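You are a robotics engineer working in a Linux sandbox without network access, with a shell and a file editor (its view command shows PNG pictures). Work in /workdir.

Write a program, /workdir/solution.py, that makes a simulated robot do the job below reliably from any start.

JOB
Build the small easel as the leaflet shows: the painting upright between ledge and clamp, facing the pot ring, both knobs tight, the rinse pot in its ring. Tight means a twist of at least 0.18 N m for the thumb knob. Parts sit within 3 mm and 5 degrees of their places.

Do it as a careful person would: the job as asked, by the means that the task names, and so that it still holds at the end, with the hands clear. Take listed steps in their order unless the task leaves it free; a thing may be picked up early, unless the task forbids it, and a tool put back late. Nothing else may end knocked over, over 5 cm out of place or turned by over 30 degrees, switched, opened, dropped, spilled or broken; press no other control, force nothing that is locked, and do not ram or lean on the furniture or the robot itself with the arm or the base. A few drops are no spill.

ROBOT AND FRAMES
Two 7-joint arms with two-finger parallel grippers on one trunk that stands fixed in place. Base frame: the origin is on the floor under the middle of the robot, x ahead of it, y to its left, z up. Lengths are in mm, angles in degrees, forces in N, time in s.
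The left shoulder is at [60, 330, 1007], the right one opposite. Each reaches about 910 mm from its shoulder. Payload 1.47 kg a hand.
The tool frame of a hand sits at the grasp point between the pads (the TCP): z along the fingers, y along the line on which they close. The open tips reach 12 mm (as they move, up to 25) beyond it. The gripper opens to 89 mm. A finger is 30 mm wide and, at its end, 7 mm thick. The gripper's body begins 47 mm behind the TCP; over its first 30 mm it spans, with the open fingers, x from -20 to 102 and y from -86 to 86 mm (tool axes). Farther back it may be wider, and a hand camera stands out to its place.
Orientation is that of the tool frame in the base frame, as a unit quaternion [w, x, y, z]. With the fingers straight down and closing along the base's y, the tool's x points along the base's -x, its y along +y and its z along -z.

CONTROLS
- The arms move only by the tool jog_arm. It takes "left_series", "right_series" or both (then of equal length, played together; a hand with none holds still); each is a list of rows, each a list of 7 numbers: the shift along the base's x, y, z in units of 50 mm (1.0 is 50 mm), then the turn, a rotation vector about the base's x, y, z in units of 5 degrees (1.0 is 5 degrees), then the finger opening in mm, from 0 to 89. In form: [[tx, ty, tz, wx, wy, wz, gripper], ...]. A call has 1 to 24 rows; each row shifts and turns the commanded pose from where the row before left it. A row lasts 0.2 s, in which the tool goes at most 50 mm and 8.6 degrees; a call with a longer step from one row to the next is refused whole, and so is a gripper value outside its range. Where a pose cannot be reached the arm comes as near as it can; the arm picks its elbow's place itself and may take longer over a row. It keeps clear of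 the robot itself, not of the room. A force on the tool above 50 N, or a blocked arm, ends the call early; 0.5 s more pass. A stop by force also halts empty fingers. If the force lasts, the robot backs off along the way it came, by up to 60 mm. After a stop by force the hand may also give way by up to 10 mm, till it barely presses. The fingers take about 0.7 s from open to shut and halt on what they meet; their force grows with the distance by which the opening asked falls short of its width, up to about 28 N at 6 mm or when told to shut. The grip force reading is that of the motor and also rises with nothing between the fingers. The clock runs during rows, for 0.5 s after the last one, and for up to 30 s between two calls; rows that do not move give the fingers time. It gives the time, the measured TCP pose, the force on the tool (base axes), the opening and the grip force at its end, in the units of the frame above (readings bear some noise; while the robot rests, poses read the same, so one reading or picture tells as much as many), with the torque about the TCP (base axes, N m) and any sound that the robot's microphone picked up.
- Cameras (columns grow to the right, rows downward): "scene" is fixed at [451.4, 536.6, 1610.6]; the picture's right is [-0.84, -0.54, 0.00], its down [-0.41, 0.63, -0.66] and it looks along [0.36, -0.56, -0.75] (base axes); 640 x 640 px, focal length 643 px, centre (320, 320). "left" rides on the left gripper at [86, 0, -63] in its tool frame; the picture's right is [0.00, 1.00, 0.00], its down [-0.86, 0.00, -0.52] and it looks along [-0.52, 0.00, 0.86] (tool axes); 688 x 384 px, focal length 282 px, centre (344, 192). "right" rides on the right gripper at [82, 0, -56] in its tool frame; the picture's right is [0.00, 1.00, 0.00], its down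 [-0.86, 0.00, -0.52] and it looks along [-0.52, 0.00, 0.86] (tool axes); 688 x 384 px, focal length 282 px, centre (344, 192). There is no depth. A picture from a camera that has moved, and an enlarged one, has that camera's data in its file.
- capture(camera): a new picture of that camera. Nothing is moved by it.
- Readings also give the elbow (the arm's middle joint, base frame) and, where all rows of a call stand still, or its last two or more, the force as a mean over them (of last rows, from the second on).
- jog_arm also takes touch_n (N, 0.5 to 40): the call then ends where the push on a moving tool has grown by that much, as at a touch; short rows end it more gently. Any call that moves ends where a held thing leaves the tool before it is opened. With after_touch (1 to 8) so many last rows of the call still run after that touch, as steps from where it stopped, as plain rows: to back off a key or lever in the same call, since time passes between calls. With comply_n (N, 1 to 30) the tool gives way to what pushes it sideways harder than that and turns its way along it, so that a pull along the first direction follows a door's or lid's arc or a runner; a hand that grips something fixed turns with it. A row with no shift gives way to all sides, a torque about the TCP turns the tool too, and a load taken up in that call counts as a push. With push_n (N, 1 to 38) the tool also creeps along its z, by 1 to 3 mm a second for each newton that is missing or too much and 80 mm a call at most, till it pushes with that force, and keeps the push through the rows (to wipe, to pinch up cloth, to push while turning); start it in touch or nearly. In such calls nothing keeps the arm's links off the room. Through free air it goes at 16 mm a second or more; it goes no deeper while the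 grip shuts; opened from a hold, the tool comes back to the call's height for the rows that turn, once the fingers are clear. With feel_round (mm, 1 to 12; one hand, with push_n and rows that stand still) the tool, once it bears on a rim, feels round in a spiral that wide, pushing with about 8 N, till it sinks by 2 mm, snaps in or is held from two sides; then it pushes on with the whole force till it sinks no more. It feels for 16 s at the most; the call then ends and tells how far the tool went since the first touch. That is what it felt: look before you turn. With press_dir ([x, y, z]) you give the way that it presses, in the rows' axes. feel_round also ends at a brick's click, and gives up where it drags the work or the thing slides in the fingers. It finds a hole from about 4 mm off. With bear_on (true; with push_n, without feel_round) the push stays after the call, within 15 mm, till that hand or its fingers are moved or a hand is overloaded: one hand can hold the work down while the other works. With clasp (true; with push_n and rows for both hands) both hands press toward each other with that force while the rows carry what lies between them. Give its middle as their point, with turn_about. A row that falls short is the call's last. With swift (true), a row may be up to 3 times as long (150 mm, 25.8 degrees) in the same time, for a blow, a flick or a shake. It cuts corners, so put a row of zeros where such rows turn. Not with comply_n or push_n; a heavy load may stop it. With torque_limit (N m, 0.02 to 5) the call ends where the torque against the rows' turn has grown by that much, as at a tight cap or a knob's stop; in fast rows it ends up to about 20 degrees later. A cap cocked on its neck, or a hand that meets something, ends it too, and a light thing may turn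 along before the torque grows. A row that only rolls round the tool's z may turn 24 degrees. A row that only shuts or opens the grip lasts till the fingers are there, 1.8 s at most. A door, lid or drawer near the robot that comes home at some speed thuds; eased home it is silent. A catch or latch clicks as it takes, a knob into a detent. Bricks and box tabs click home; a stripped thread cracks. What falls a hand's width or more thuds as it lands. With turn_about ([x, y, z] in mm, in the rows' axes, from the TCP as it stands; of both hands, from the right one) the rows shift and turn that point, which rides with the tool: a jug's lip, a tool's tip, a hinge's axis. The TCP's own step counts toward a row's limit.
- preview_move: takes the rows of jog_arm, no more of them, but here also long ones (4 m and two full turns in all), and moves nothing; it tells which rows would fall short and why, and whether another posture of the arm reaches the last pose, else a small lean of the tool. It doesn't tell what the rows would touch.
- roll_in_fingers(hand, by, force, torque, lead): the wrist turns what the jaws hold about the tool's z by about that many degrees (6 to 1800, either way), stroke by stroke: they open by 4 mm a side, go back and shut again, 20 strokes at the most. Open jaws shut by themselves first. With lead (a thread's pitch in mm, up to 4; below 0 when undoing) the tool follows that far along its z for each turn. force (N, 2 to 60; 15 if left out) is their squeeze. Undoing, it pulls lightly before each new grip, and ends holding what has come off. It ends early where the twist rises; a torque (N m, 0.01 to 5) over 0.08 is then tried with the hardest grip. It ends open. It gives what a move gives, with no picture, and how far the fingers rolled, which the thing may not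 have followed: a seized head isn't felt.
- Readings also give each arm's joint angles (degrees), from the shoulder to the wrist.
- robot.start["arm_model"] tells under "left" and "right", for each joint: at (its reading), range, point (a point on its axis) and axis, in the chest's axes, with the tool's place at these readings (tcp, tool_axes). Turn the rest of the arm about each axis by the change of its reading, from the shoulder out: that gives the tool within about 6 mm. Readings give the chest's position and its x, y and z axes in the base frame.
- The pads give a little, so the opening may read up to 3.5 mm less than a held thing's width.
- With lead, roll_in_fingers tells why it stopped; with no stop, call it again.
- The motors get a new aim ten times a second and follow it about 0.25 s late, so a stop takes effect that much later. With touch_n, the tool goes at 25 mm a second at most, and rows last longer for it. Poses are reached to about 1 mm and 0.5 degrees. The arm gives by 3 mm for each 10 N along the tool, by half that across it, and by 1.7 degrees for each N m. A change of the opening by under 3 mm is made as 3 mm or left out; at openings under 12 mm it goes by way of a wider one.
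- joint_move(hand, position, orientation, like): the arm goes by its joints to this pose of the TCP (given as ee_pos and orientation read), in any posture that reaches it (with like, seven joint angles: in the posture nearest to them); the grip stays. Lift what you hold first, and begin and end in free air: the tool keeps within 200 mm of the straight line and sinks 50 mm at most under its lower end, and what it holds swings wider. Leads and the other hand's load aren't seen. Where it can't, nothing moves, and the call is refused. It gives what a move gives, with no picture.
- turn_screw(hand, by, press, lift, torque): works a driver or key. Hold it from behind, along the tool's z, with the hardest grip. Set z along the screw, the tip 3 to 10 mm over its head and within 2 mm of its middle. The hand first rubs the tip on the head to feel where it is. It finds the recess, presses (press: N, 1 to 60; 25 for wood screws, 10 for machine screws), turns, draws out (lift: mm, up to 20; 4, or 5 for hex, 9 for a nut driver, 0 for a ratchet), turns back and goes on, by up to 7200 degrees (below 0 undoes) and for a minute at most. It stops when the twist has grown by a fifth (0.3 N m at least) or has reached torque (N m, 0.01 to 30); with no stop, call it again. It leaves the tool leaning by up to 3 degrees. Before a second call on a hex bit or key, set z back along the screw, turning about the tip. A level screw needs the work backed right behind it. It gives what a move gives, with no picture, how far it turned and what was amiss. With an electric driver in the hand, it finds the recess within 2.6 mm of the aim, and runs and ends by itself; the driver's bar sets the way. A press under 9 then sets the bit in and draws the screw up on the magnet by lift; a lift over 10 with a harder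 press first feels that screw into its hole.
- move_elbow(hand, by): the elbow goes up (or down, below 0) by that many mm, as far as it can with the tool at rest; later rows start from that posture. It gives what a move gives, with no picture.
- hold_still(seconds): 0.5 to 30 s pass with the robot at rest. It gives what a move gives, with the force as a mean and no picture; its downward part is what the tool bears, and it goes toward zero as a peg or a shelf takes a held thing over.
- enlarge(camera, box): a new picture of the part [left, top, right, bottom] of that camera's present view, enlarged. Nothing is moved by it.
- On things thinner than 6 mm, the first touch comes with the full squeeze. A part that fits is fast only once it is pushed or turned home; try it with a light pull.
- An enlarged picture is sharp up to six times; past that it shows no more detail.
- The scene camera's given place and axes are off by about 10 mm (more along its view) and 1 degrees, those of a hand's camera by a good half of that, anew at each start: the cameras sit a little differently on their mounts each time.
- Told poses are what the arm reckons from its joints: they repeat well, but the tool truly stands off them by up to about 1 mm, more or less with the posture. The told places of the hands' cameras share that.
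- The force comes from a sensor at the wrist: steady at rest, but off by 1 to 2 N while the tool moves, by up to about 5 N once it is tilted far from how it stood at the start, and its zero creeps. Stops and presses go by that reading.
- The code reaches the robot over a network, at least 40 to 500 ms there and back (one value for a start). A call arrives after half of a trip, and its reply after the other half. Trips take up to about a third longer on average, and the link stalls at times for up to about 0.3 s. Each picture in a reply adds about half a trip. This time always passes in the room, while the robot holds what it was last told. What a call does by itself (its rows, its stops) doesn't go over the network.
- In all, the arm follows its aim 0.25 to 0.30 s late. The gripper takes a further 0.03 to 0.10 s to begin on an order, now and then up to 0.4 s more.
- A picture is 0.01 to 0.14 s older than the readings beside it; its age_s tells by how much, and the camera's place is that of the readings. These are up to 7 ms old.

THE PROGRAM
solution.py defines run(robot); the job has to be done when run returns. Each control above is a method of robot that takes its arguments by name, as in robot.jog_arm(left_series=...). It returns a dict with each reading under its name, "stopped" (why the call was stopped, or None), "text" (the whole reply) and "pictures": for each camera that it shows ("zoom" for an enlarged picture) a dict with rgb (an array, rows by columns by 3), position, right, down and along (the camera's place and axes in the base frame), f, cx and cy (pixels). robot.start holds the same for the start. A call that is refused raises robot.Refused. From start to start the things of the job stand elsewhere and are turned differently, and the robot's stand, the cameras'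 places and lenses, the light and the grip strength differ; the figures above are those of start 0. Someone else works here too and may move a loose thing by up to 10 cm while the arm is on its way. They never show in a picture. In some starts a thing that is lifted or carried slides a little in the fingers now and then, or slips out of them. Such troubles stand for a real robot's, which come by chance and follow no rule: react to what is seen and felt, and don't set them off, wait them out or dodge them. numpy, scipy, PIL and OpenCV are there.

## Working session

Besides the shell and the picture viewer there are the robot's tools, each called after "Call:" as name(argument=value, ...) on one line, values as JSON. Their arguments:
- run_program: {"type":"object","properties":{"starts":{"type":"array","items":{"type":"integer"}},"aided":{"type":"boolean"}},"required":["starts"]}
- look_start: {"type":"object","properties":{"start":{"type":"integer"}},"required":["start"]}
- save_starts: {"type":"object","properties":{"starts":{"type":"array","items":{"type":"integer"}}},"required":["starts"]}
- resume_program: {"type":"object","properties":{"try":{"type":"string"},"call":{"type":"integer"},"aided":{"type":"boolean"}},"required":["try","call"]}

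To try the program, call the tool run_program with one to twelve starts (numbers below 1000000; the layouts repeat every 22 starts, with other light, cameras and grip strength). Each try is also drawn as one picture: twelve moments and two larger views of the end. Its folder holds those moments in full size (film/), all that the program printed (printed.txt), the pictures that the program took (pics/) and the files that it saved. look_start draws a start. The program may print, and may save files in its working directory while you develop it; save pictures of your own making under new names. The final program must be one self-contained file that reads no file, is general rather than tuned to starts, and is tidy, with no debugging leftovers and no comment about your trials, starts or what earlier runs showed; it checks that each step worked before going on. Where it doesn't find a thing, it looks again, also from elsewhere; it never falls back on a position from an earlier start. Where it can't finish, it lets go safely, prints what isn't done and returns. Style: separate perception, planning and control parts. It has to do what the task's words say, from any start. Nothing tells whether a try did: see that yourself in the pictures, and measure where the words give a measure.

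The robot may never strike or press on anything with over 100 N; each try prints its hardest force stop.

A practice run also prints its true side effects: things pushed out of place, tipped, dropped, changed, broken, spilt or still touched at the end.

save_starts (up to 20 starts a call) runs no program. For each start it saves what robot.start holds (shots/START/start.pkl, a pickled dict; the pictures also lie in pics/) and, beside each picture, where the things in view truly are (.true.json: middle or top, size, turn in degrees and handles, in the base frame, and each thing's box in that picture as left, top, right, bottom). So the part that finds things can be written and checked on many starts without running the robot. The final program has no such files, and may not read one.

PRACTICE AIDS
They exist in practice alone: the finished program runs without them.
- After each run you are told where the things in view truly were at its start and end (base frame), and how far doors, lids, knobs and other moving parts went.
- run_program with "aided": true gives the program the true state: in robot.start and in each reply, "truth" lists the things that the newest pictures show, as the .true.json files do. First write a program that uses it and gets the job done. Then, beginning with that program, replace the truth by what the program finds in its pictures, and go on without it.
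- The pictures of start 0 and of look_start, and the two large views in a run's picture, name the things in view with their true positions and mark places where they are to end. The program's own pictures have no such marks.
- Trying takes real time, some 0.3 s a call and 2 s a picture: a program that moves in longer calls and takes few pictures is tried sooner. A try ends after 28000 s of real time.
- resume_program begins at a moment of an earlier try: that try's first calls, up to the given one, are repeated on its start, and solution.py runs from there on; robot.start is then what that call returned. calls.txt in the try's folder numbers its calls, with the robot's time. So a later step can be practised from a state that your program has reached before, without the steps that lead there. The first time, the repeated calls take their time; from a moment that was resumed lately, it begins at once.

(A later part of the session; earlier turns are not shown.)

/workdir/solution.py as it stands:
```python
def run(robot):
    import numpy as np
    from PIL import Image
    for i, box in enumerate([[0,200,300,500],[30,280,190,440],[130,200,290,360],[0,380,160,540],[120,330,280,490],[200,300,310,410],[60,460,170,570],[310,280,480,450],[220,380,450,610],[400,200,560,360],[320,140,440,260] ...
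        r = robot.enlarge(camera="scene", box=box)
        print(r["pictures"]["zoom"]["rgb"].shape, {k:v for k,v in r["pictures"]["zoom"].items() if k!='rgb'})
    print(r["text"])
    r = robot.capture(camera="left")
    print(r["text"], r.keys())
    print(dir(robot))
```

View /workdir/pics/leaf.png

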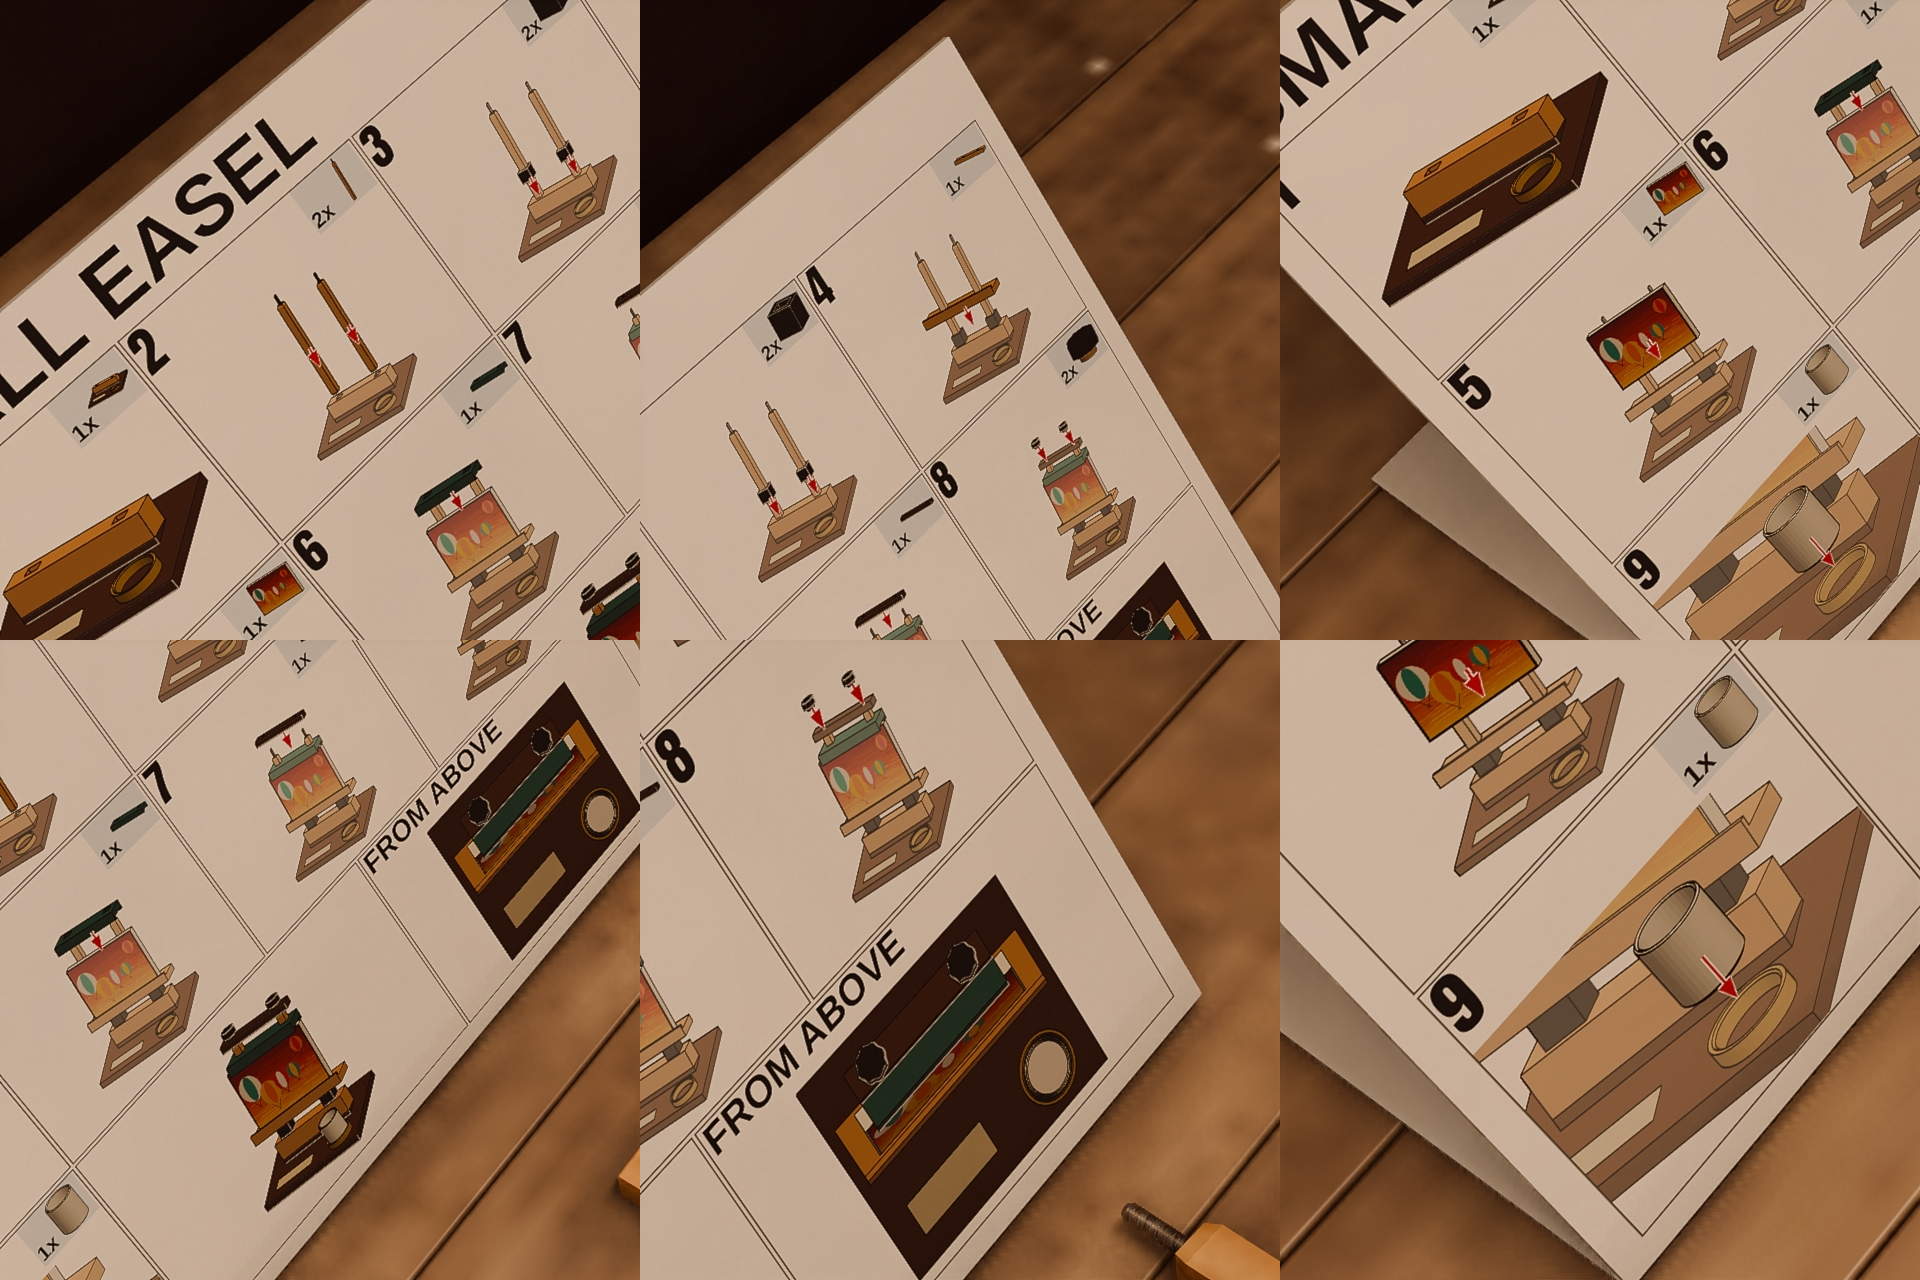

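View /workdir/pics/parts.png

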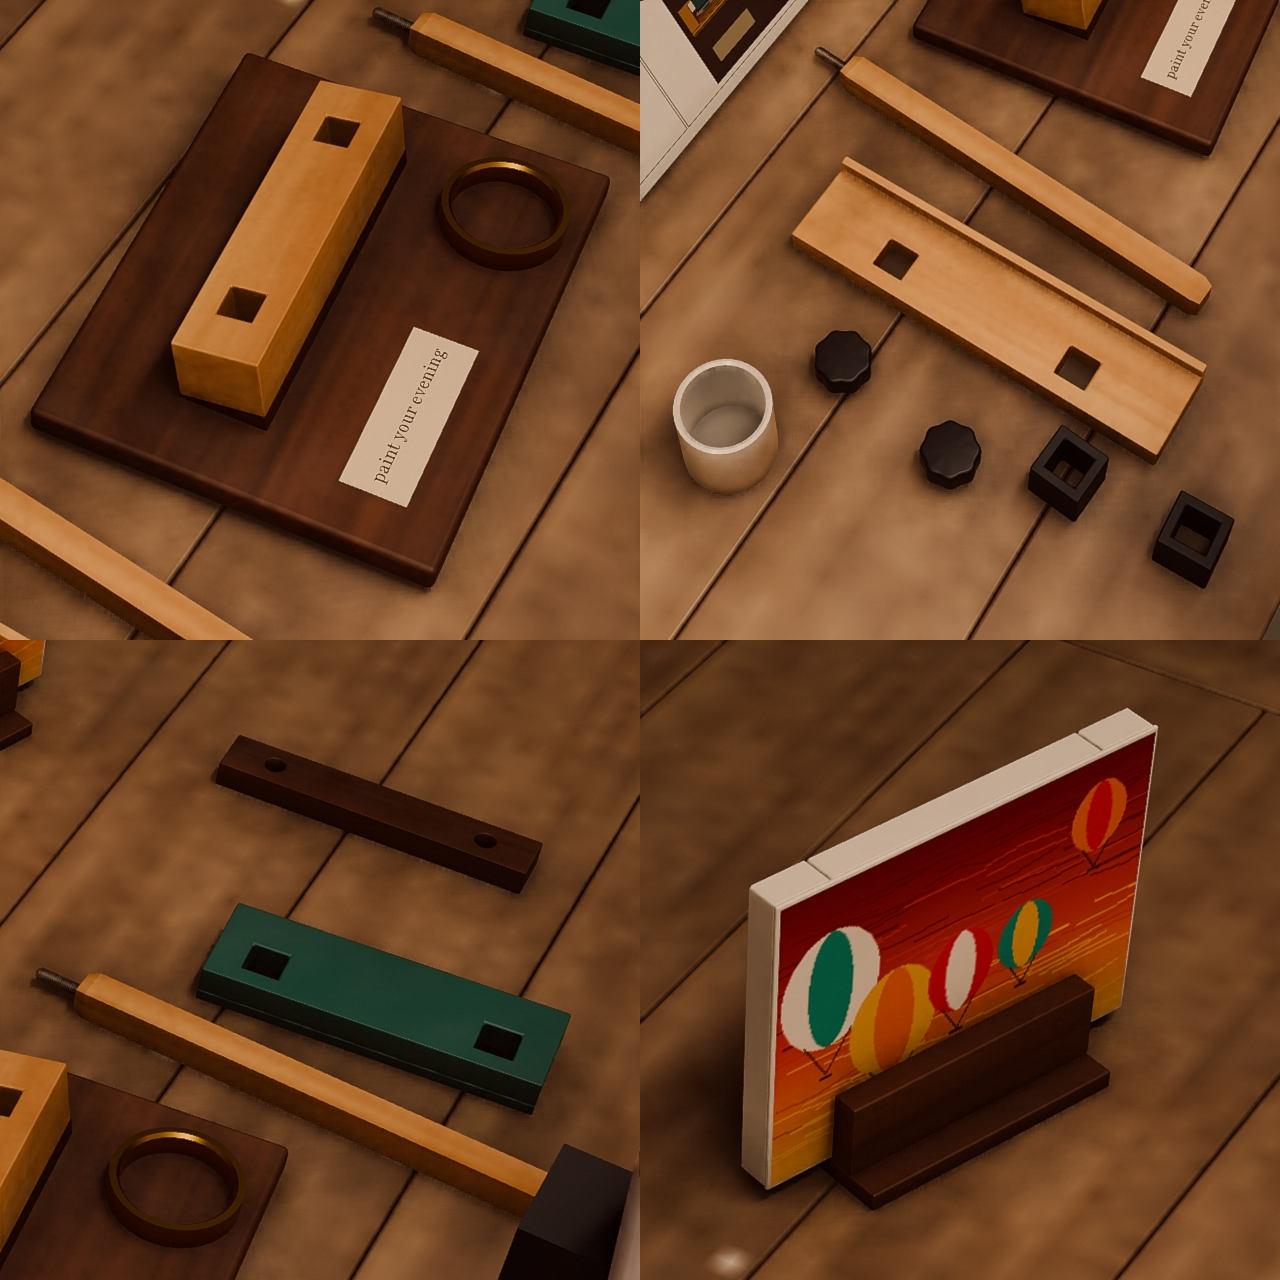

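```bash
cd /workdir; python3 - <<'EOF'
import json,glob,pickle
for i in range(20):
    T={}
    for f in glob.glob(f'shots/{i}/pics/*.true.json'):
        for t in json.load(open(f))['things']:
            T[(t['name'],tuple(t['centre']))]=t
    s=pickle.load(open(f'shots/{i}/start.pkl','rb'))
    print(i, 'L',s['left_ee_pos'],s['left_orientation'],'R',s['right_ee_pos'],s['right_orientation'],'chest',s['chest position'], 'cam',s['pictures']['scene']['position'], s['pictures']['scene']['f'],s['pictures']['left']['f'],s['pictures']['right']['f'])
    print('   '+'; '.join(f"{t['name'].split()[-1]} {[int(c) for c in t['centre']]} {int(t['yaw'])}" for k,t in sorted(T.items())))
sizes=set()
for i in range(20):
    for f in glob.glob(f'shots/{i}/pics/*.true.json'):
        for t in json.load(open(f))['things']:
            sizes.add((t['name'],tuple(t['size']),t['tilt'],tuple(t.keys())))
for s in sorted(sizes): print(s)
EOF
```

```text
0 L [454.4, 88.2, 1010.6] [0.0, 0.0, 1.0, 0.0] R [429.0, -273.8, 1096.4] [0.0, 0.001, 1.0, 0.0] chest [-0.0, -0.2, 1006.9] cam [ 451.4  536.6 1610.6] 642.7 281.6 281.6
   painting [929, -385, 813] -110; clamp [645, -334, 750] 5; ledge [670, 155, 750] 0; base [721, -96, 769] -83; mast [659, -267, 748] -91; mast [709, 83, 748] -94; rail [700, -462, 747] 2; pot [741, 288, 765] -65; block [527, 209, 753] -88; block [592, 213, 753] -94; knob [645, 235, 749] -103; knob [716, 224, 749] -81
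1 L [493.0, 611.3, 993.4] [0.0, 0.0, 1.0, 0.0] R [410.4, -213.9, 1082.0] [0.0, 0.001, 1.0, 0.0] chest [0.1, 0.0, 1006.9] cam [ 140.4  481.  1697.6] 698.1 281.6 281.6
   painting [818, -434, 813] -100; clamp [663, -362, 750] 9; ledge [756, 143, 750] 9; base [655, -98, 769] -89; mast [685, 58, 748] -92; mast [748, -259, 748] -88; rail [662, -456, 747] -18; pot [731, 254, 765] -86; block [596, 206, 753] -72; block [651, 308, 753] -78; knob [568, 134, 749] -87; knob [797, 255, 749] -56
2 L [457.9, 66.3, 989.6] [0.0, 0.001, 1.0, 0.0] R [370.9, -275.5, 1080.2] [-0.001, -0.001, 1.0, -0.001] chest [-0.1, 0.1, 1007.0] cam [ 415.4 -685.2 1658. ] 670.6 281.6 281.6
   painting [837, -478, 813] -125; clamp [638, -347, 750] 11; ledge [699, 148, 750] -3; base [684, -106, 769] -78; mast [684, 71, 748] -98; mast [770, -277, 748] -90; rail [638, -471, 747] -21; pot [762, 235, 765] -117; block [527, 168, 753] -111; block [571, 307, 753] -101; knob [650, 217, 749] -93; knob [654, 306, 749] -55
3 L [386.5, 63.5, 1087.1] [0.0, 0.0, 1.0, 0.0] R [369.7, -278.0, 1093.3] [0.001, -0.002, 1.0, 0.0] chest [0.1, 0.0, 1007.1] cam [ 364.8 -863.6 1388.5] 707.8 281.6 281.6
   painting [817, -425, 813] -102; clamp [598, -364, 750] 4; ledge [661, 152, 750] -5; base [672, -122, 769] -85; mast [633, 58, 748] -90; mast [744, -275, 748] -90; rail [654, -464, 747] -29; pot [739, 277, 765] -63; block [511, 206, 753] -95; block [572, 252, 753] -92; knob [653, 234, 749] -99; knob [672, 298, 749] -75
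4 L [452.6, 97.1, 993.7] [0.0, 0.0, 1.0, 0.0] R [445.8, -270.6, 1022.4] [0.0, 0.0, 1.0, 0.0] chest [0.0, 0.0, 1007.1] cam [ 471.1 -743.7 1580. ] 632.2 281.6 281.6
   painting [897, -445, 813] -71; clamp [741, -353, 750] -10; ledge [699, 144, 750] -8; base [655, -106, 769] -85; mast [670, 60, 748] -88; mast [702, -277, 748] -93; rail [626, -452, 747] 24; pot [737, 242, 765] -66; block [542, 228, 753] -96; block [645, 298, 753] -106; knob [645, 227, 749] -96; knob [768, 319, 749] -98
5 L [443.3, 132.5, 998.3] [0.0, 0.001, 1.0, 0.0] R [430.6, -274.0, 1096.3] [-0.001, 0.002, 1.0, 0.0] chest [0.1, 0.0, 1007.0] cam [ 527.2  661.6 1474.8] 604.6 281.6 281.6
   painting [786, -478, 813] -93; clamp [602, -359, 750] -2; ledge [647, 141, 750] 3; base [686, -101, 769] -109; mast [666, -288, 748] -81; mast [699, 71, 748] -92; rail [641, -453, 747] -18; pot [769, 274, 765] -60; block [564, 295, 753] -57; block [597, 236, 753] -93; knob [654, 310, 749] -101; knob [655, 215, 749] -101
6 L [458.0, 67.9, 1023.4] [0.0, 0.0, 1.0, 0.0] R [467.7, -352.5, 1015.4] [0.001, 0.0, 1.0, 0.0] chest [0.1, -0.2, 1006.9] cam [ 594.6  563.8 1565. ] 535.7 281.6 281.6
   painting [809, -478, 813] -69; clamp [616, -357, 750] 8; ledge [749, 140, 750] -8; stand [809, -478, 760] -69; base [662, -101, 769] -87; mast [656, -252, 748] -90; mast [728, 61, 748] -94; rail [624, -476, 747] 21; pot [731, 279, 765] -74; block [542, 308, 753] -114; block [629, 219, 753] -124; knob [562, 117, 749] -118; knob [769, 214, 749] -87
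7 L [441.6, 138.0, 1043.7] [-0.001, 0.0, 1.0, 0.0] R [389.4, -250.6, 1097.1] [0.002, 0.001, 1.0, 0.0] chest [-0.0, -0.0, 1007.1] cam [ 181.2  763.4 2304.2] 879.2 281.6 281.6
   painting [866, -421, 813] -72; clamp [588, -347, 750] 9; ledge [739, 159, 750] 2; base [666, -99, 769] -112; mast [653, 76, 748] -91; mast [670, -276, 748] -91; rail [604, -471, 747] 6; pot [784, 289, 765] -77; block [527, 215, 753] -112; block [528, 130, 753] -71; knob [580, 145, 749] -106; knob [720, 324, 749] -63
8 L [442.3, 136.6, 1036.0] [-0.001, -0.001, 1.0, 0.0] R [403.6, -226.8, 1066.2] [0.0, 0.001, 1.0, 0.0] chest [-0.1, 0.1, 1007.0] cam [ 358.2  569.  1528.3] 644.1 281.6 281.6
   painting [928, -420, 813] -54; clamp [740, -355, 750] -15; ledge [735, 145, 750] 5; base [707, -102, 769] -74; mast [685, 81, 748] -92; mast [709, -278, 748] -91; rail [598, -452, 747] -8; pot [775, 272, 765] -67; block [534, 143, 753] -58; block [534, 218, 753] -118; knob [637, 280, 749] -93; knob [657, 228, 749] -56
9 L [455.7, 82.4, 1034.3] [0.0, -0.001, 1.0, 0.0] R [486.1, -375.2, 1019.5] [0.0, 0.0, 1.0, 0.0] chest [-0.0, 0.1, 1007.0] cam [ 713.6  852.9 1402.5] 672.7 281.6 281.6
   painting [825, -412, 813] -126; clamp [644, -352, 750] -9; ledge [694, 142, 750] -8; stand [825, -412, 760] -126; base [652, -95, 769] -72; mast [642, -272, 748] -91; mast [686, 75, 748] -90; rail [642, -458, 747] 15; pot [741, 250, 765] -75; block [539, 181, 753] -111; block [547, 309, 753] -124; knob [665, 320, 749] -100; knob [666, 233, 749] -101
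10 L [380.5, 92.1, 1080.9] [0.0, 0.0, 1.0, 0.0] R [473.1, -315.6, 1049.3] [0.001, 0.0, 1.0, 0.001] chest [0.1, -0.1, 1006.9] cam [ 692.7 -847.1 1442.8] 612.5 281.6 281.6
   painting [830, -393, 813] -61; clamp [653, -347, 750] -12; ledge [792, 147, 750] 5; base [660, -86, 769] -92; mast [633, -255, 748] -96; mast [669, 81, 748] -88; rail [613, -460, 747] -28; pot [758, 246, 765] -62; block [565, 152, 753] -112; block [594, 323, 753] -100; knob [642, 222, 749] -77; knob [726, 330, 749] -110
11 L [389.0, 558.3, 1079.5] [0.0, 0.0, 1.0, 0.0] R [405.4, -282.8, 1096.5] [-0.002, 0.001, 1.0, 0.0] chest [-0.1, -0.1, 1006.8] cam [ 364.2  696.  1688.2] 768.8 281.6 281.6
   painting [907, -341, 813] -129; clamp [587, -343, 750] 5; ledge [754, 148, 750] -5; base [729, -106, 769] -74; mast [671, -280, 748] -92; mast [733, 67, 748] -93; rail [745, -476, 747] -27; pot [733, 286, 765] -104; block [527, 139, 753] -105; block [617, 229, 753] -72; knob [647, 304, 749] -119; knob [675, 220, 749] -83
12 L [534.0, 87.3, 990.1] [0.0, 0.0, 1.0, 0.0] R [444.1, -251.7, 1087.9] [0.0, 0.0, 1.0, 0.0] chest [0.1, -0.0, 1007.0] cam [ 492.  -718.7 1547.4] 594.6 281.6 281.6
   painting [832, -435, 813] -63; clamp [629, -348, 750] 0; ledge [747, 145, 750] 3; base [716, -80, 769] -92; mast [660, -271, 748] -92; mast [703, 79, 748] -89; rail [618, -465, 747] 26; pot [773, 286, 765] -111; block [525, 189, 753] -103; block [572, 276, 753] -72; knob [601, 144, 749] -100; knob [642, 236, 749] -56
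13 L [395.3, 548.9, 1072.0] [0.0, 0.0, 1.0, 0.0] R [385.0, -256.2, 1080.2] [0.001, -0.001, 1.0, 0.0] chest [-0.1, -0.1, 1007.0] cam [ 372.4  638.4 1721.6] 724.2 281.6 281.6
   painting [866, -461, 813] -59; clamp [648, -337, 750] -6; ledge [640, 145, 750] -8; base [650, -84, 769] -81; mast [686, 75, 748] -90; mast [687, -245, 748] -91; rail [600, -464, 747] 1; pot [761, 246, 765] -128; block [538, 240, 753] -107; block [590, 223, 753] -78; knob [650, 233, 749] -91; knob [801, 150, 749] -104
14 L [486.7, 620.8, 989.3] [0.0, 0.001, 1.0, 0.0] R [482.2, -344.1, 1042.6] [0.001, 0.001, 1.0, 0.0] chest [0.0, -0.0, 1007.0] cam [ 140.9  479.  1702.1] 582.0 281.6 281.6
   painting [888, -336, 813] -103; clamp [630, -342, 750] 0; ledge [657, 127, 750] -1; base [736, -107, 769] -94; mast [655, -273, 748] -89; mast [720, 59, 748] -92; rail [645, -447, 747] 32; pot [758, 249, 765] -64; block [554, 221, 753] -106; block [593, 333, 753] -116; knob [648, 203, 749] -98; knob [649, 269, 749] -71
15 L [445.2, 126.3, 991.6] [0.0, 0.001, 1.0, 0.0] R [407.5, -220.1, 1026.0] [0.0, 0.0, 1.0, 0.0] chest [-0.2, -0.1, 1006.9] cam [ 409.  -624.9 1580.4] 612.9 281.6 281.6
   painting [830, -395, 813] -63; clamp [601, -349, 750] 8; ledge [627, 152, 750] -1; base [653, -103, 769] -91; mast [668, 74, 748] -99; mast [726, -265, 748] -88; rail [596, -448, 747] -22; pot [753, 222, 765] -79; block [533, 286, 753] -118; block [593, 236, 753] -85; knob [657, 216, 749] -92; knob [680, 314, 749] -71
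16 L [481.2, 628.5, 995.8] [0.0, 0.0, 1.0, 0.0] R [445.3, -273.6, 996.5] [0.001, 0.0, 1.0, 0.0] chest [0.1, 0.0, 1007.0] cam [ 565.3  844.6 1595. ] 782.3 281.6 281.6
   painting [907, -328, 813] -99; clamp [622, -333, 750] -4; ledge [689, 155, 750] 4; base [663, -87, 769] -95; mast [705, 87, 748] -93; mast [713, -262, 748] -96; rail [691, -446, 747] 8; pot [734, 272, 765] -79; block [528, 200, 753] -112; block [542, 269, 753] -50; knob [660, 228, 749] -84; knob [660, 300, 749] -102
17 L [383.4, 80.0, 1067.2] [0.0, 0.001, 1.0, 0.001] R [425.6, -255.7, 1096.8] [0.0, 0.001, 1.0, 0.001] chest [0.1, -0.1, 1007.0] cam [ 660.1  621.  1616.2] 579.7 281.6 281.6
   painting [890, -335, 813] -101; clamp [686, -358, 750] 2; ledge [671, 151, 750] -5; base [697, -105, 769] -83; mast [640, -284, 748] -99; mast [688, 62, 748] -95; rail [771, -478, 747] 12; pot [764, 293, 765] -94; block [518, 140, 753] -100; block [584, 315, 753] -85; knob [669, 331, 749] -96; knob [688, 232, 749] -72
18 L [386.4, 62.5, 1071.1] [0.001, 0.0, 1.0, -0.001] R [542.2, -298.1, 1004.5] [0.001, 0.0, 1.0, 0.001] chest [-0.1, 0.0, 1007.2] cam [ 341.   582.8 1444.5] 644.0 281.6 281.6
   painting [904, -321, 813] -96; clamp [592, -347, 750] 18; ledge [660, 150, 750] 1; stand [904, -321, 760] -96; base [702, -93, 769] -110; mast [649, 88, 748] -87; mast [686, -275, 748] -90; rail [640, -459, 747] 1; pot [780, 252, 765] -62; block [569, 276, 753] -112; block [679, 278, 753] -103; knob [645, 217, 749] -91; knob [734, 321, 749] -114
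19 L [448.8, 114.5, 1000.7] [0.0, 0.0, 1.0, 0.0] R [433.4, -292.6, 1051.8] [0.0, 0.001, 1.0, 0.0] chest [0.1, -0.0, 1006.9] cam [ 571.9 -858.7 1464.2] 682.1 281.6 281.6
   painting [796, -482, 813] -83; clamp [616, -361, 750] 3; ledge [676, 155, 750] -2; base [676, -116, 769] -99; mast [638, -295, 748] -87; mast [701, 61, 748] -85; rail [637, -437, 747] 12; pot [770, 263, 765] -109; block [537, 222, 753] -72; block [639, 276, 753] -97; knob [670, 222, 749] -101; knob [688, 323, 749] -84
('balloon painting', (180.0, 130.0, 17.0), 90, ('name', 'centre', 'size', 'yaw', 'tilt', 'foot_top_z'))
('balloon painting', (180.0, 130.0, 17.0), 90, ('name', 'centre', 'size', 'yaw', 'tilt', 'foot_top_z', 'box'))
('canvas clamp', (160.0, 51.0, 20.0), 0, ('name', 'centre', 'size', 'yaw', 'tilt', 'foot_top_z'))
('canvas clamp', (160.0, 51.0, 20.0), 0, ('name', 'centre', 'size', 'yaw', 'tilt', 'foot_top_z', 'box'))
('canvas ledge', (220.0, 52.0, 21.0), 0, ('name', 'centre', 'size', 'yaw', 'tilt', 'foot_top_z', 'box'))
('canvas stand', (120.0, 70.0, 40.0), 0, ('name', 'centre', 'size', 'yaw', 'tilt', 'foot_top_z'))
('canvas stand', (120.0, 70.0, 40.0), 0, ('name', 'centre', 'size', 'yaw', 'tilt', 'foot_top_z', 'box'))
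('easel base', (240.0, 185.0, 58.0), 0, ('name', 'centre', 'size', 'yaw', 'tilt', 'foot_top_z'))
('easel base', (240.0, 185.0, 58.0), 0, ('name', 'centre', 'size', 'yaw', 'tilt', 'foot_top_z', 'box'))
('easel mast', (16.0, 16.0, 261.0), 90, ('name', 'centre', 'size', 'yaw', 'tilt', 'foot_top_z'))
('easel mast', (16.0, 16.0, 261.0), 90, ('name', 'centre', 'size', 'yaw', 'tilt', 'foot_top_z', 'box'))
('head rail', (160.0, 26.0, 14.0), 0, ('name', 'centre', 'size', 'yaw', 'tilt', 'foot_top_z'))
('head rail', (160.0, 26.0, 14.0), 0, ('name', 'centre', 'size', 'yaw', 'tilt', 'foot_top_z', 'box'))
('rinse pot', (47.0, 47.0, 50.0), 0, ('name', 'centre', 'size', 'yaw', 'tilt', 'foot_top_z'))
('rinse pot', (47.0, 47.0, 50.0), 0, ('name', 'centre', 'size', 'yaw', 'tilt', 'foot_top_z', 'box'))
('spacer block', (28.0, 28.0, 26.0), 0, ('name', 'centre', 'size', 'yaw', 'tilt', 'foot_top_z'))
('spacer block', (28.0, 28.0, 26.0), 0, ('name', 'centre', 'size', 'yaw', 'tilt', 'foot_top_z', 'box'))
('thumb knob', (30.0, 30.0, 18.0), 0, ('name', 'centre', 'size', 'yaw', 'tilt', 'foot_top_z'))
('thumb knob', (30.0, 30.0, 18.0), 0, ('name', 'centre', 'size', 'yaw', 'tilt', 'foot_top_z', 'box'))
```

Call:
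look_start(start=3)

```text
time: 0.0
left_ee_pos: [386.5, 63.5, 1087.1]
left_orientation: [0.0, 0.0, 1.0, 0.0]
left_wrist_force: [0.0, 0.0, 0.0]
left_ft_torque: [0.0, 0.0, 0.0]
left_finger_gap: 88.8
left_finger_force: 0.1
left_joint angles: [33.2, -11.1, 5.4, 109.0, 1.0, 82.0, -141.7]
left_elbow: [52.8, 329.0, 1304.9]
right_ee_pos: [369.7, -278.0, 1093.3]
right_orientation: [0.001, -0.002, 1.0, 0.0]
right_wrist_force: [0.0, 0.0, 0.0]
right_ft_torque: [0.0, 0.0, 0.0]
right_finger_gap: 88.8
right_finger_force: 0.0
right_joint angles: [72.7, -47.1, -38.9, 123.2, -27.6, 95.9, -139.4]
right_elbow: [36.0, -518.0, 1235.8]
chest position: [0.1, 0.0, 1007.1]
chest axes: [[1.0, -0.0002, 0.0], [0.0002, 1.0, 0.0], [0.0, 0.0, 1.0]]
pictures: runs/003_start3/pics/000_scene.png, runs/003_start3/pics/000_right.png, runs/003_start3/pics/000_left.png
```

View /workdir/runs/003_start3/pics/000_scene.png

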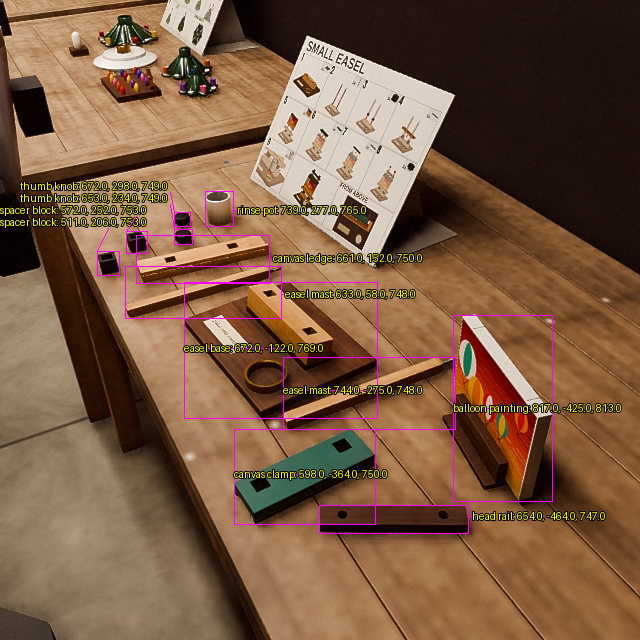

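```bash
cd /workdir; python3 - <<'EOF'
from PIL import Image
import pickle
W=Image.new('RGB',(688*3,384*6))
k=0
for i in [1,2,5,6,10,14,15,16,18]:
    s=pickle.load(open(f'shots/{i}/start.pkl','rb'))
    for c in ['right','left']:
        W.paste(Image.fromarray(s['pictures'][c]['rgb']),((k%3)*688,(k//3)*384)); k+=1
W.save('pics/hands.png')
EOF
```

```text
(no output)
```

View /workdir/pics/hands.png

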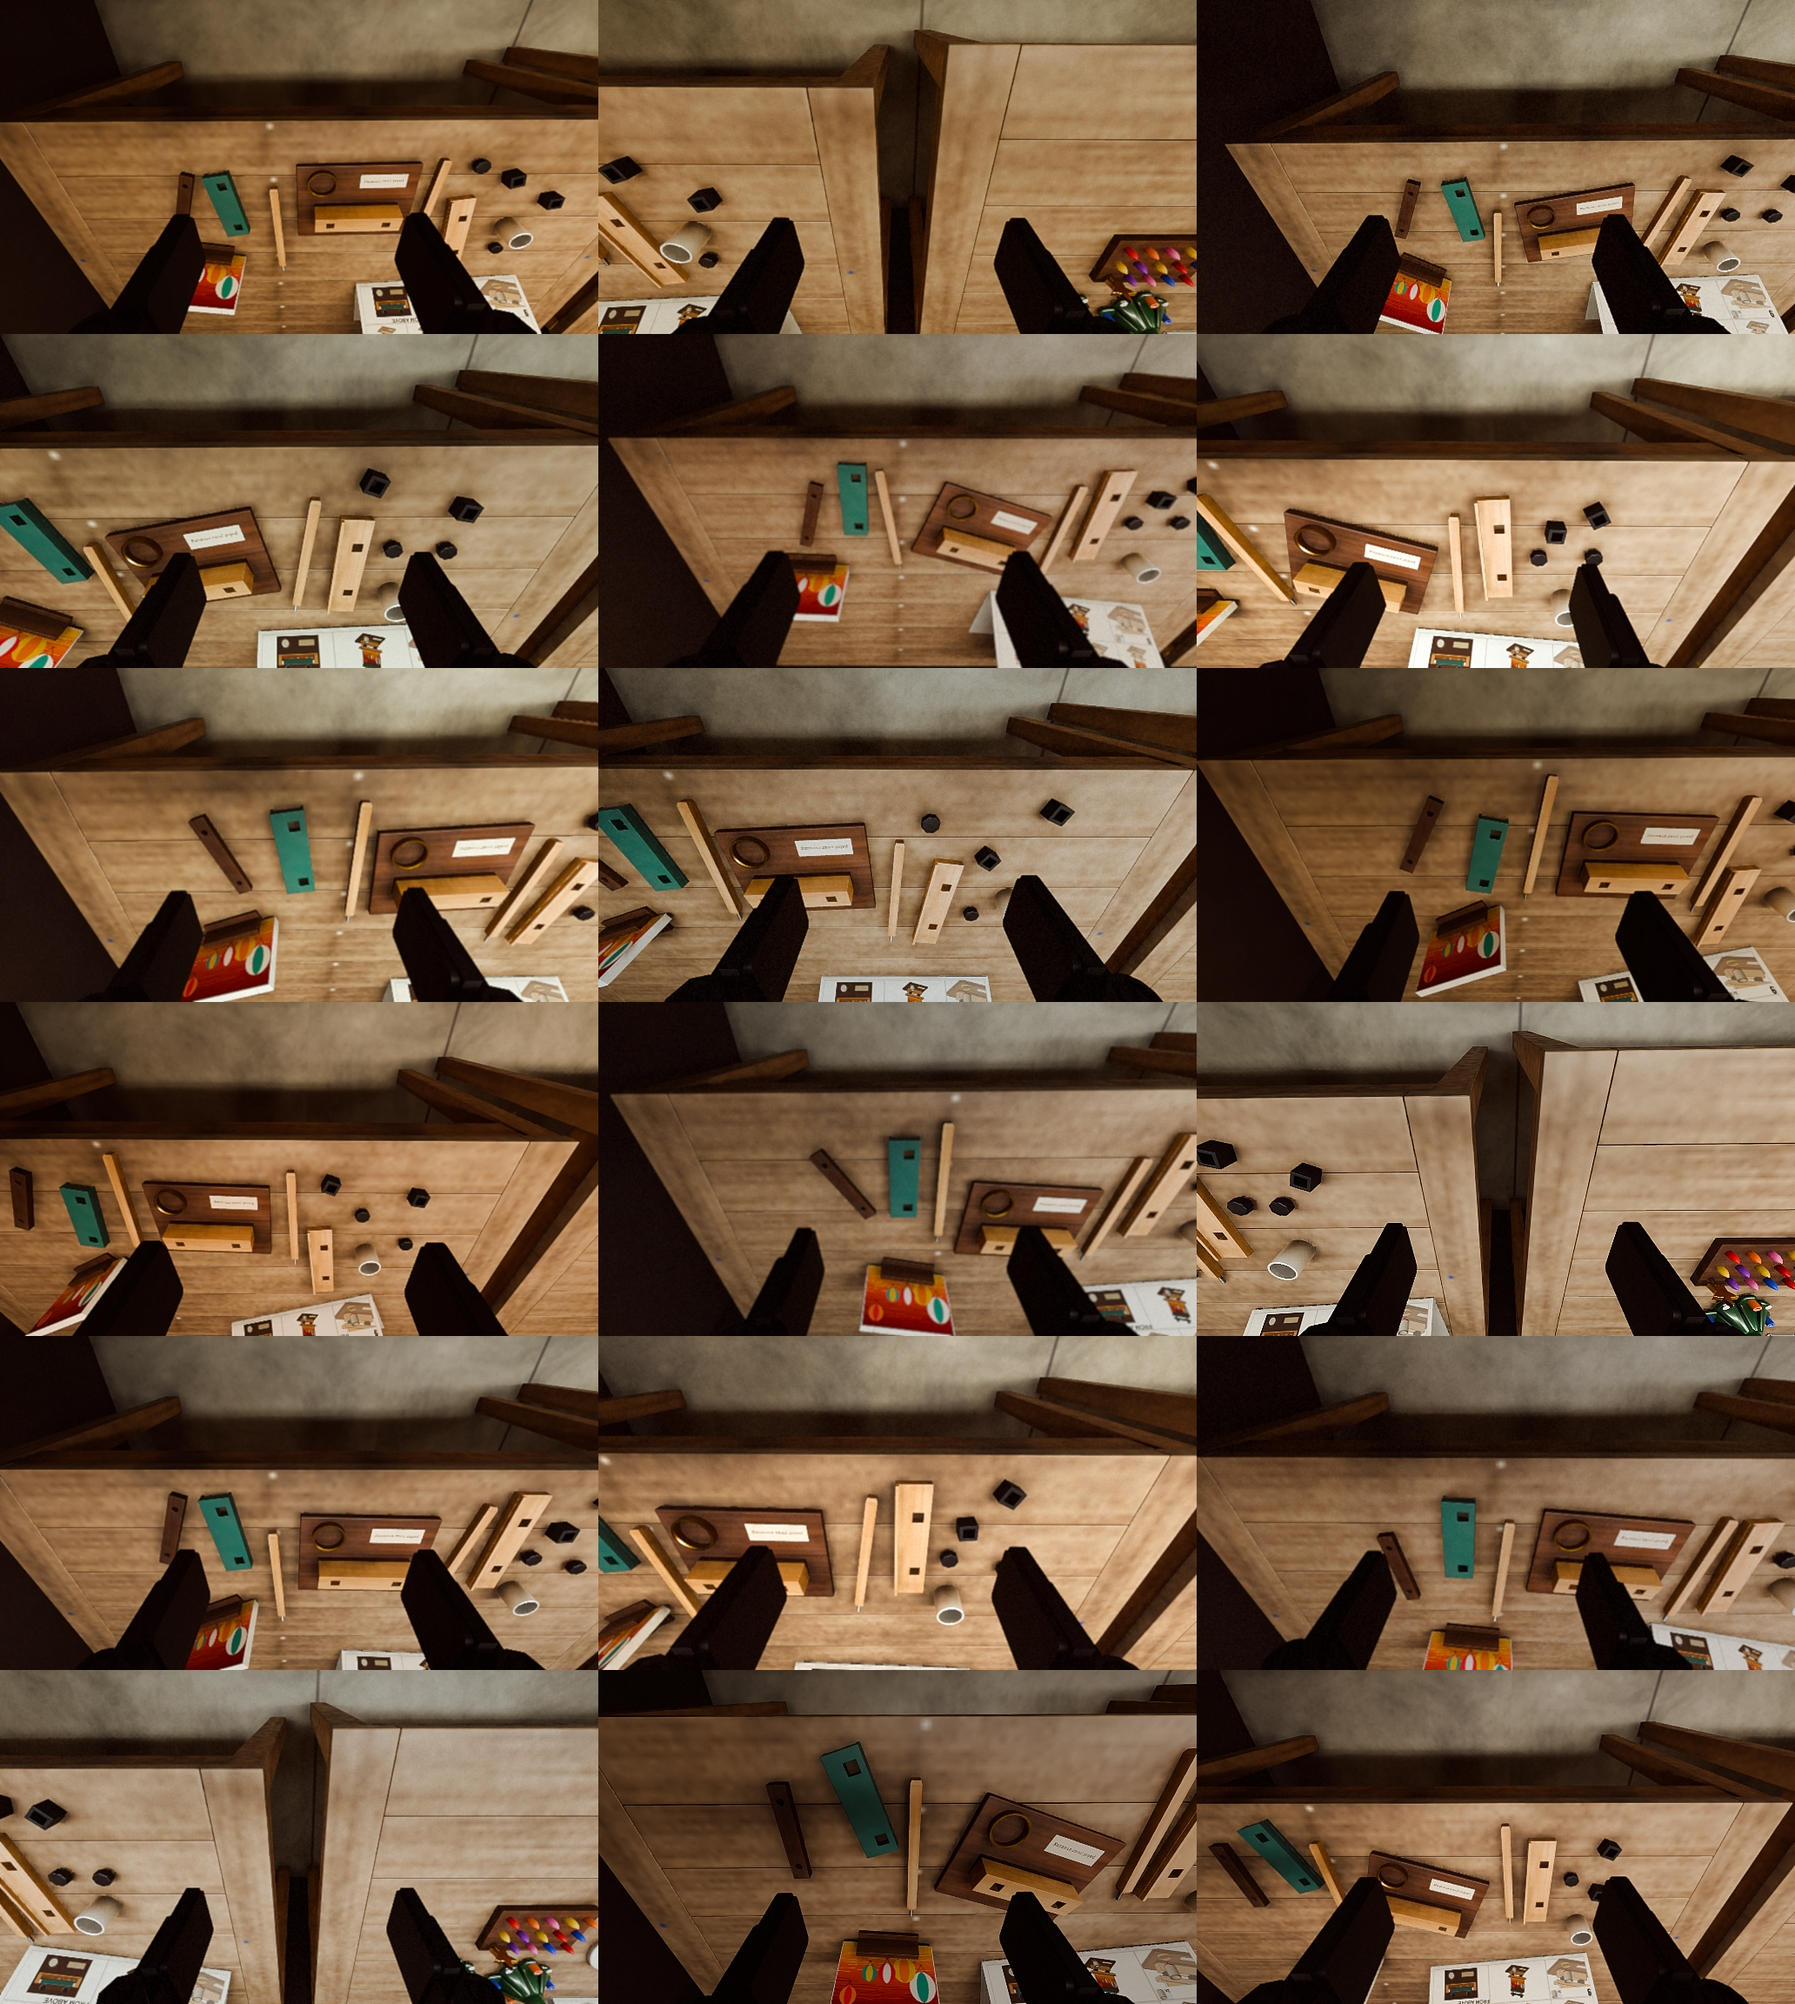

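```bash
mkdir -p /workdir/dev && cd /workdir/dev
cat > lib0.py <<'EOF'
import numpy as np, pickle, time
from scipy.spatial.transform import Rotation as Rot
np.set_printoptions(precision=2, suppress=True, linewidth=160)
def unit(v):
    v=np.asarray(v,float); return v/np.linalg.norm(v)
def q2R(q): return Rot.from_quat([q[1],q[2],q[3],q[0]]).as_matrix()
def R2q(R):
    x,y,z,w=Rot.from_matrix(R).as_quat(); return [w,x,y,z]
def rot(axis,deg): return Rot.from_rotvec(unit(axis)*np.radians(deg)).as_matrix()
DOWN=np.diag([-1.,1,-1])
X,Y,Z=np.eye(3)
def tool(yaw=0,pitch=0,roll=0):
    "pitch>0: fingers point forward"
    return rot(Z,yaw)@rot(Y,-pitch)@DOWN@rot(Z,roll)
class Bot:
    def __init__(s,robot):
        s.r=robot; s.last=robot.start; s.grip={h:min(89,robot.start[h+'_finger_gap']) for h in('left','right')}; s.log=[]
    def pose(s,h): return np.array(s.last[h+'_ee_pos'],float), q2R(s.last[h+'_orientation'])
    def call(s,name,**k):
        r=getattr(s.r,name)(**k)
        if 'left_ee_pos' in r: s.last=r
        return r
    def move(s,h,p=None,R=None,grip=None,step=40,turn=7,hold=0,**k):
        p0,R0=s.pose(h)
        p=p0 if p is None else np.array(p,float); R=R0 if R is None else R
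        if grip is not None: s.grip[h]=grip
        d=p-p0; w=np.degrees(Rot.from_matrix(R@R0.T).as_rotvec())
        n=max(1,int(np.ceil(max(np.linalg.norm(d)/step,np.linalg.norm(w)/turn))))
        rows=[list(d/n/50)+list(w/n/5)+[s.grip[h]]]*n+[[0]*6+[s.grip[h]]]*hold
        for i in range(0,len(rows),24):
            r=s.call('jog_arm',**{h+'_series':[[float(x) for x in row] for row in rows[i:i+24]]},**k)
            if r['stopped']: print('STOP',r['stopped']); break
        p1,R1=s.pose(h)
        print(h,'to',p,'err',p1-p,round(np.degrees(Rot.from_matrix(R1@R.T).magnitude()),2),'F',r[h+'_wrist_force'],'gap',r[h+'_finger_gap'],'q',r[h+'_joint angles'])
        return r
    def cam_tool(s,h):
        c=s.r.start['pictures'][h]; st=s.r.start
        p=np.array(st[h+'_ee_pos']); R=q2R(st[h+'_orientation'])
        return R.T@(c['position']-p), R.T@np.array([c['right'],c['down'],c['along']]).T
    def aim(s,h,target,R,dist,**k):
        cp,cR=s.cam_tool(h)
        d=unit(cR@[0,-0.15,1])
        p=np.array(target)-R@(cp+d*dist)
        return s.move(h,p,R,**k)
    def zoom(s,h,pic,target,half):
        c=pic; v=np.array(target)-c['position']; z=v@c['along']
        u=c['cx']+c['f']*(v@c['right'])/z; w=c['cy']+c['f']*(v@c['down'])/z; hp=half*c['f']/z
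        H,W=c['rgb'].shape[:2]
        box=[int(max(0,u-hp)),int(max(0,w-hp)),int(min(W,u+hp)),int(min(H,w+hp))]
        return s.call('enlarge',camera=h,box=box)['pictures']['zoom']
EOF
cat > e1.py <<'EOF'
def run(robot):
    b=Bot(robot); out=[]
    T={t['name']+str(i):t for i,t in enumerate(robot.start['truth'])} if isinstance(robot.start['truth'],list) else robot.start['truth']
    print(type(robot.start['truth']), str(robot.start['truth'])[:300])
    t0=time.time()
    r=b.move('left',[420,330,1050]); print(r['text']); print(r.keys(), r['pictures'].keys(), time.time()-t0)
    def shot(h,tg,R,dist,half):
        r=b.aim(h,tg,R,dist)
        pic=r['pictures'].get(h) if 'pictures' in r else None
        if pic is None: pic=b.call('capture',camera=h)['pictures'][h]
        z=b.zoom(h,pic,tg,half)
        out.append(dict(h=h,pose=b.pose(h),pic=pic,zoom=z))
    base=[721,-96,780]
    shot('right',base,tool(0,-10),330,150)
    shot('right',base,tool(30,10),300,150)
    shot('right',base,tool(90,20),300,130)
    shot('right',base,tool(97,45),300,110)
    shot('right',base,tool(60,30),330,130)
    b.move('right',[500,-330,1050],tool(0,0))
    shot('right',[645,-334,750],tool(0,-15),230,100)
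    shot('right',[700,-462,750],tool(0,-15),230,100)
    shot('right',[790,-275,750],tool(0,0),200,45)
    shot('right',[540,-265,750],tool(0,-20),200,45)
    b.move('right',[450,-330,950],tool(0,0))
    shot('right',[645,-334,750],tool(0,25),300,70)
    shot('right',[929,-385,813],tool(0,20),400,120)
    shot('left',[670,155,750],tool(0,-15),260,125)
    shot('left',[670,155,750],tool(0,25),350,90)
    shot('left',[645,235,750],tool(0,-10),190,40)
    shot('left',[645,235,750],tool(0,30),230,40)
    shot('left',[527,209,750],tool(0,-20),190,40)
    shot('left',[741,288,765],tool(0,0),220,50)
    pickle.dump(out,open('shots.pkl','wb'))
EOF
cat lib0.py e1.py > ../solution.py
```

```text
(no output)
```

Call:
run_program(starts=[0], aided=true)

```text
start 0: the program ran to its end; ended at 63 s after 54 calls; force stops 0; side effects: none; picture: runs/004_start0/film.png
truly, at the start (base frame, mm): easel base middle [721.0, -96.0, 769.0], turned -83.0 degrees; easel mast middle [709.0, 83.0, 748.0], turned -94.0 degrees; spacer block middle [592.0, 213.0, 753.0], turned -94.0 degrees; easel mast middle [659.0, -267.0, 748.0], turned -91.0 degrees; spacer block middle [527.0, 209.0, 753.0], turned -88.0 degrees; canvas ledge middle [670.0, 155.0, 750.0], turned 0.0 degrees; balloon painting middle [929.0, -385.0, 813.0], turned -110.0 degrees; canvas clamp middle [645.0, -334.0, 750.0], turned 5.0 degrees; head rail middle [700.0, -462.0, 747.0], turned 2.0 degrees; rinse pot middle [741.0, 288.0, 765.0], turned -65.0 degrees; thumb knob middle [716.0, 224.0, 749.0], turned -81.0 degrees; thumb knob middle [645.0, 235.0, 749.0], turned -103.0 degrees
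truly, at the end (base frame, mm): easel base middle [721.0, -96.0, 769.0], turned -83.0 degrees; easel mast middle [709.0, 83.0, 748.0], turned -94.0 degrees; spacer block middle [592.0, 213.0, 753.0], turned -94.0 degrees; easel mast middle [659.0, -267.0, 748.0], turned -91.0 degrees; spacer block middle [527.0, 209.0, 753.0], turned -88.0 degrees; canvas ledge middle [670.0, 155.0, 750.0], turned 0.0 degrees; balloon painting middle [929.0, -385.0, 813.0], turned -110.0 degrees; canvas clamp middle [645.0, -334.0, 750.0], turned 5.0 degrees; head rail middle [700.0, -462.0, 747.0], turned 2.0 degrees; rinse pot middle [741.0, 288.0, 765.0], turned -65.0 degrees; thumb knob middle [716.0, 224.0, 749.0], turned -81.0 degrees; thumb knob middle [645.0, 235.0, 749.0], turned -103.0 degrees; leaflet middle [960.0, 208.0, 873.0], turned -90.0 degrees; canvas stand middle [929.0, -385.0, 760.0], turned -110.0 degrees
11 -0.64  0.38] 0.39 F [0.1, -0.2, 0.1] gap 88.9 q [148.2, -64.8, -84.4, 79.4, -69.6, 90.5, -159.5]
right to [ 721.8  -202.89  976.65] err [-46.8   53.19  11.35] 45.63 F [0.6, 0.2, -0.4] gap 88.9 q [148.4, -78.7, -70.9, 77.8, -82.4, 98.3, -175.4]
right to [ 743.73 -274.54  913.05] err [-68.33 123.54  74.05] 60.53 F [0.4, 0.0, -0.4] gap 88.9 q [150.0, -83.5, -65.3, 77.9, -88.5, 102.9, -175.1]
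right to [ 640.1  -237.78  973.34] err [35.   85.08 13.26] 22.57 F [0.7, -0.2, -0.1] gap 88.9 q [150.2, -85.4, -63.1, 78.5, -90.7, 104.4, -175.4]
right to [ 500. -330. 1050.] err [-0.4 -0.4  1. ] 0.51 F [0.4, -0.7, -0.1] gap 88.9 q [120.0, -83.1, -50.2, 104.5, -70.6, 125.8, -126.7]
right to [ 679.44 -334.74  903.  ] err [-0.14  0.24 -0.7 ] 0.53 F [0.2, -0.2, 0.1] gap 88.9 q [154.9, -81.0, -75.3, 44.8, -87.8, 121.1, -157.3]
right to [ 734.44 -462.74  903.  ] err [-38.94  89.74   0.2 ] 0.31 F [0.4, 0.4, 0.2] gap 88.9 q [167.0, -77.5, -80.2, 19.2, -93.2, 120.2, -172.7]
right to [ 795.18 -275.72  879.  ] err [-90.88 -88.68  22.5 ] 13.55 F [0.1, -0.4, 0.0] gap 88.9 q [164.9, -78.3, -78.9, 23.9, -93.0, 118.5, -169.9]
right to [ 588.98 -265.72  869.45] err [-0.58  0.42  0.25] 0.45 F [0.5, 0.0, -0.2] gap 88.9 q [141.5, -89.5, -73.0, 79.0, -78.2, 121.2, -133.7]
right to [ 450. -330.  950.] err [ 0.4  0.5 -0.4] 0.53 F [0.7, 0.1, -0.1] gap 88.9 q [109.4, -96.9, -56.0, 126.1, -73.8, 121.5, -121.8]
right to [ 521.38 -334.8   936.58] err [-0.38 -0.2  -0.48] 0.17 F [0.7, -0.1, -0.3] gap 88.9 q [97.5, -97.4, -64.3, 138.7, -96.2, 97.9, -128.3]
right to [ 754.47 -385.89 1083.3 ] err [ 0.23 -0.91  0.3 ] 0.22 F [0.7, 0.2, -0.4] gap 88.9 q [141.4, -72.4, -65.2, 57.8, -95.1, 101.3, -159.0]
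left to [703.08 155.24 924.02] err [-24.28  14.76  10.48] 1.45 F [0.0, 0.1, -0.2] gap 88.9 q [14.7, 62.4, -6.8, 24.6, 9.0, 106.4, -167.5]
left to [517.03 155.18 965.26] err [-0.83 -0.38 -0.16] 0.17 F [0.6, -0.9, 0.6] gap 88.9 q [28.0, -9.6, -4.4, 135.9, -20.1, 32.2, -141.4]
left to [678.05 235.28 857.92] err [ 1.05 -0.88  0.48] 0.42 F [-0.3, 0.3, -0.5] gap 88.9 q [12.8, 46.7, -7.6, 65.5, 7.0, 78.4, -175.2]
left to [569.17 235.26 878.22] err [-0.57  0.94 -1.12] 0.27 F [0.8, -1.0, 0.3] gap 88.9 q [28.4, 4.6, -20.1, 140.4, -27.7, 6.4, -144.1]
left to [578.29 209.28 850.54] err [-0.29 -1.08  0.26] 0.27 F [-0.6, 0.7, -0.3] gap 88.9 q [18.5, 34.8, -9.2, 86.6, 9.0, 78.8, -173.3]
left to [743.28 288.26 904.72] err [ 0.42 -0.76  0.08] 0.28 F [-0.1, -0.3, -0.1] gap 88.9 q [1.8, 49.8, 3.4, 53.8, -2.5, 76.4, -175.5]
```

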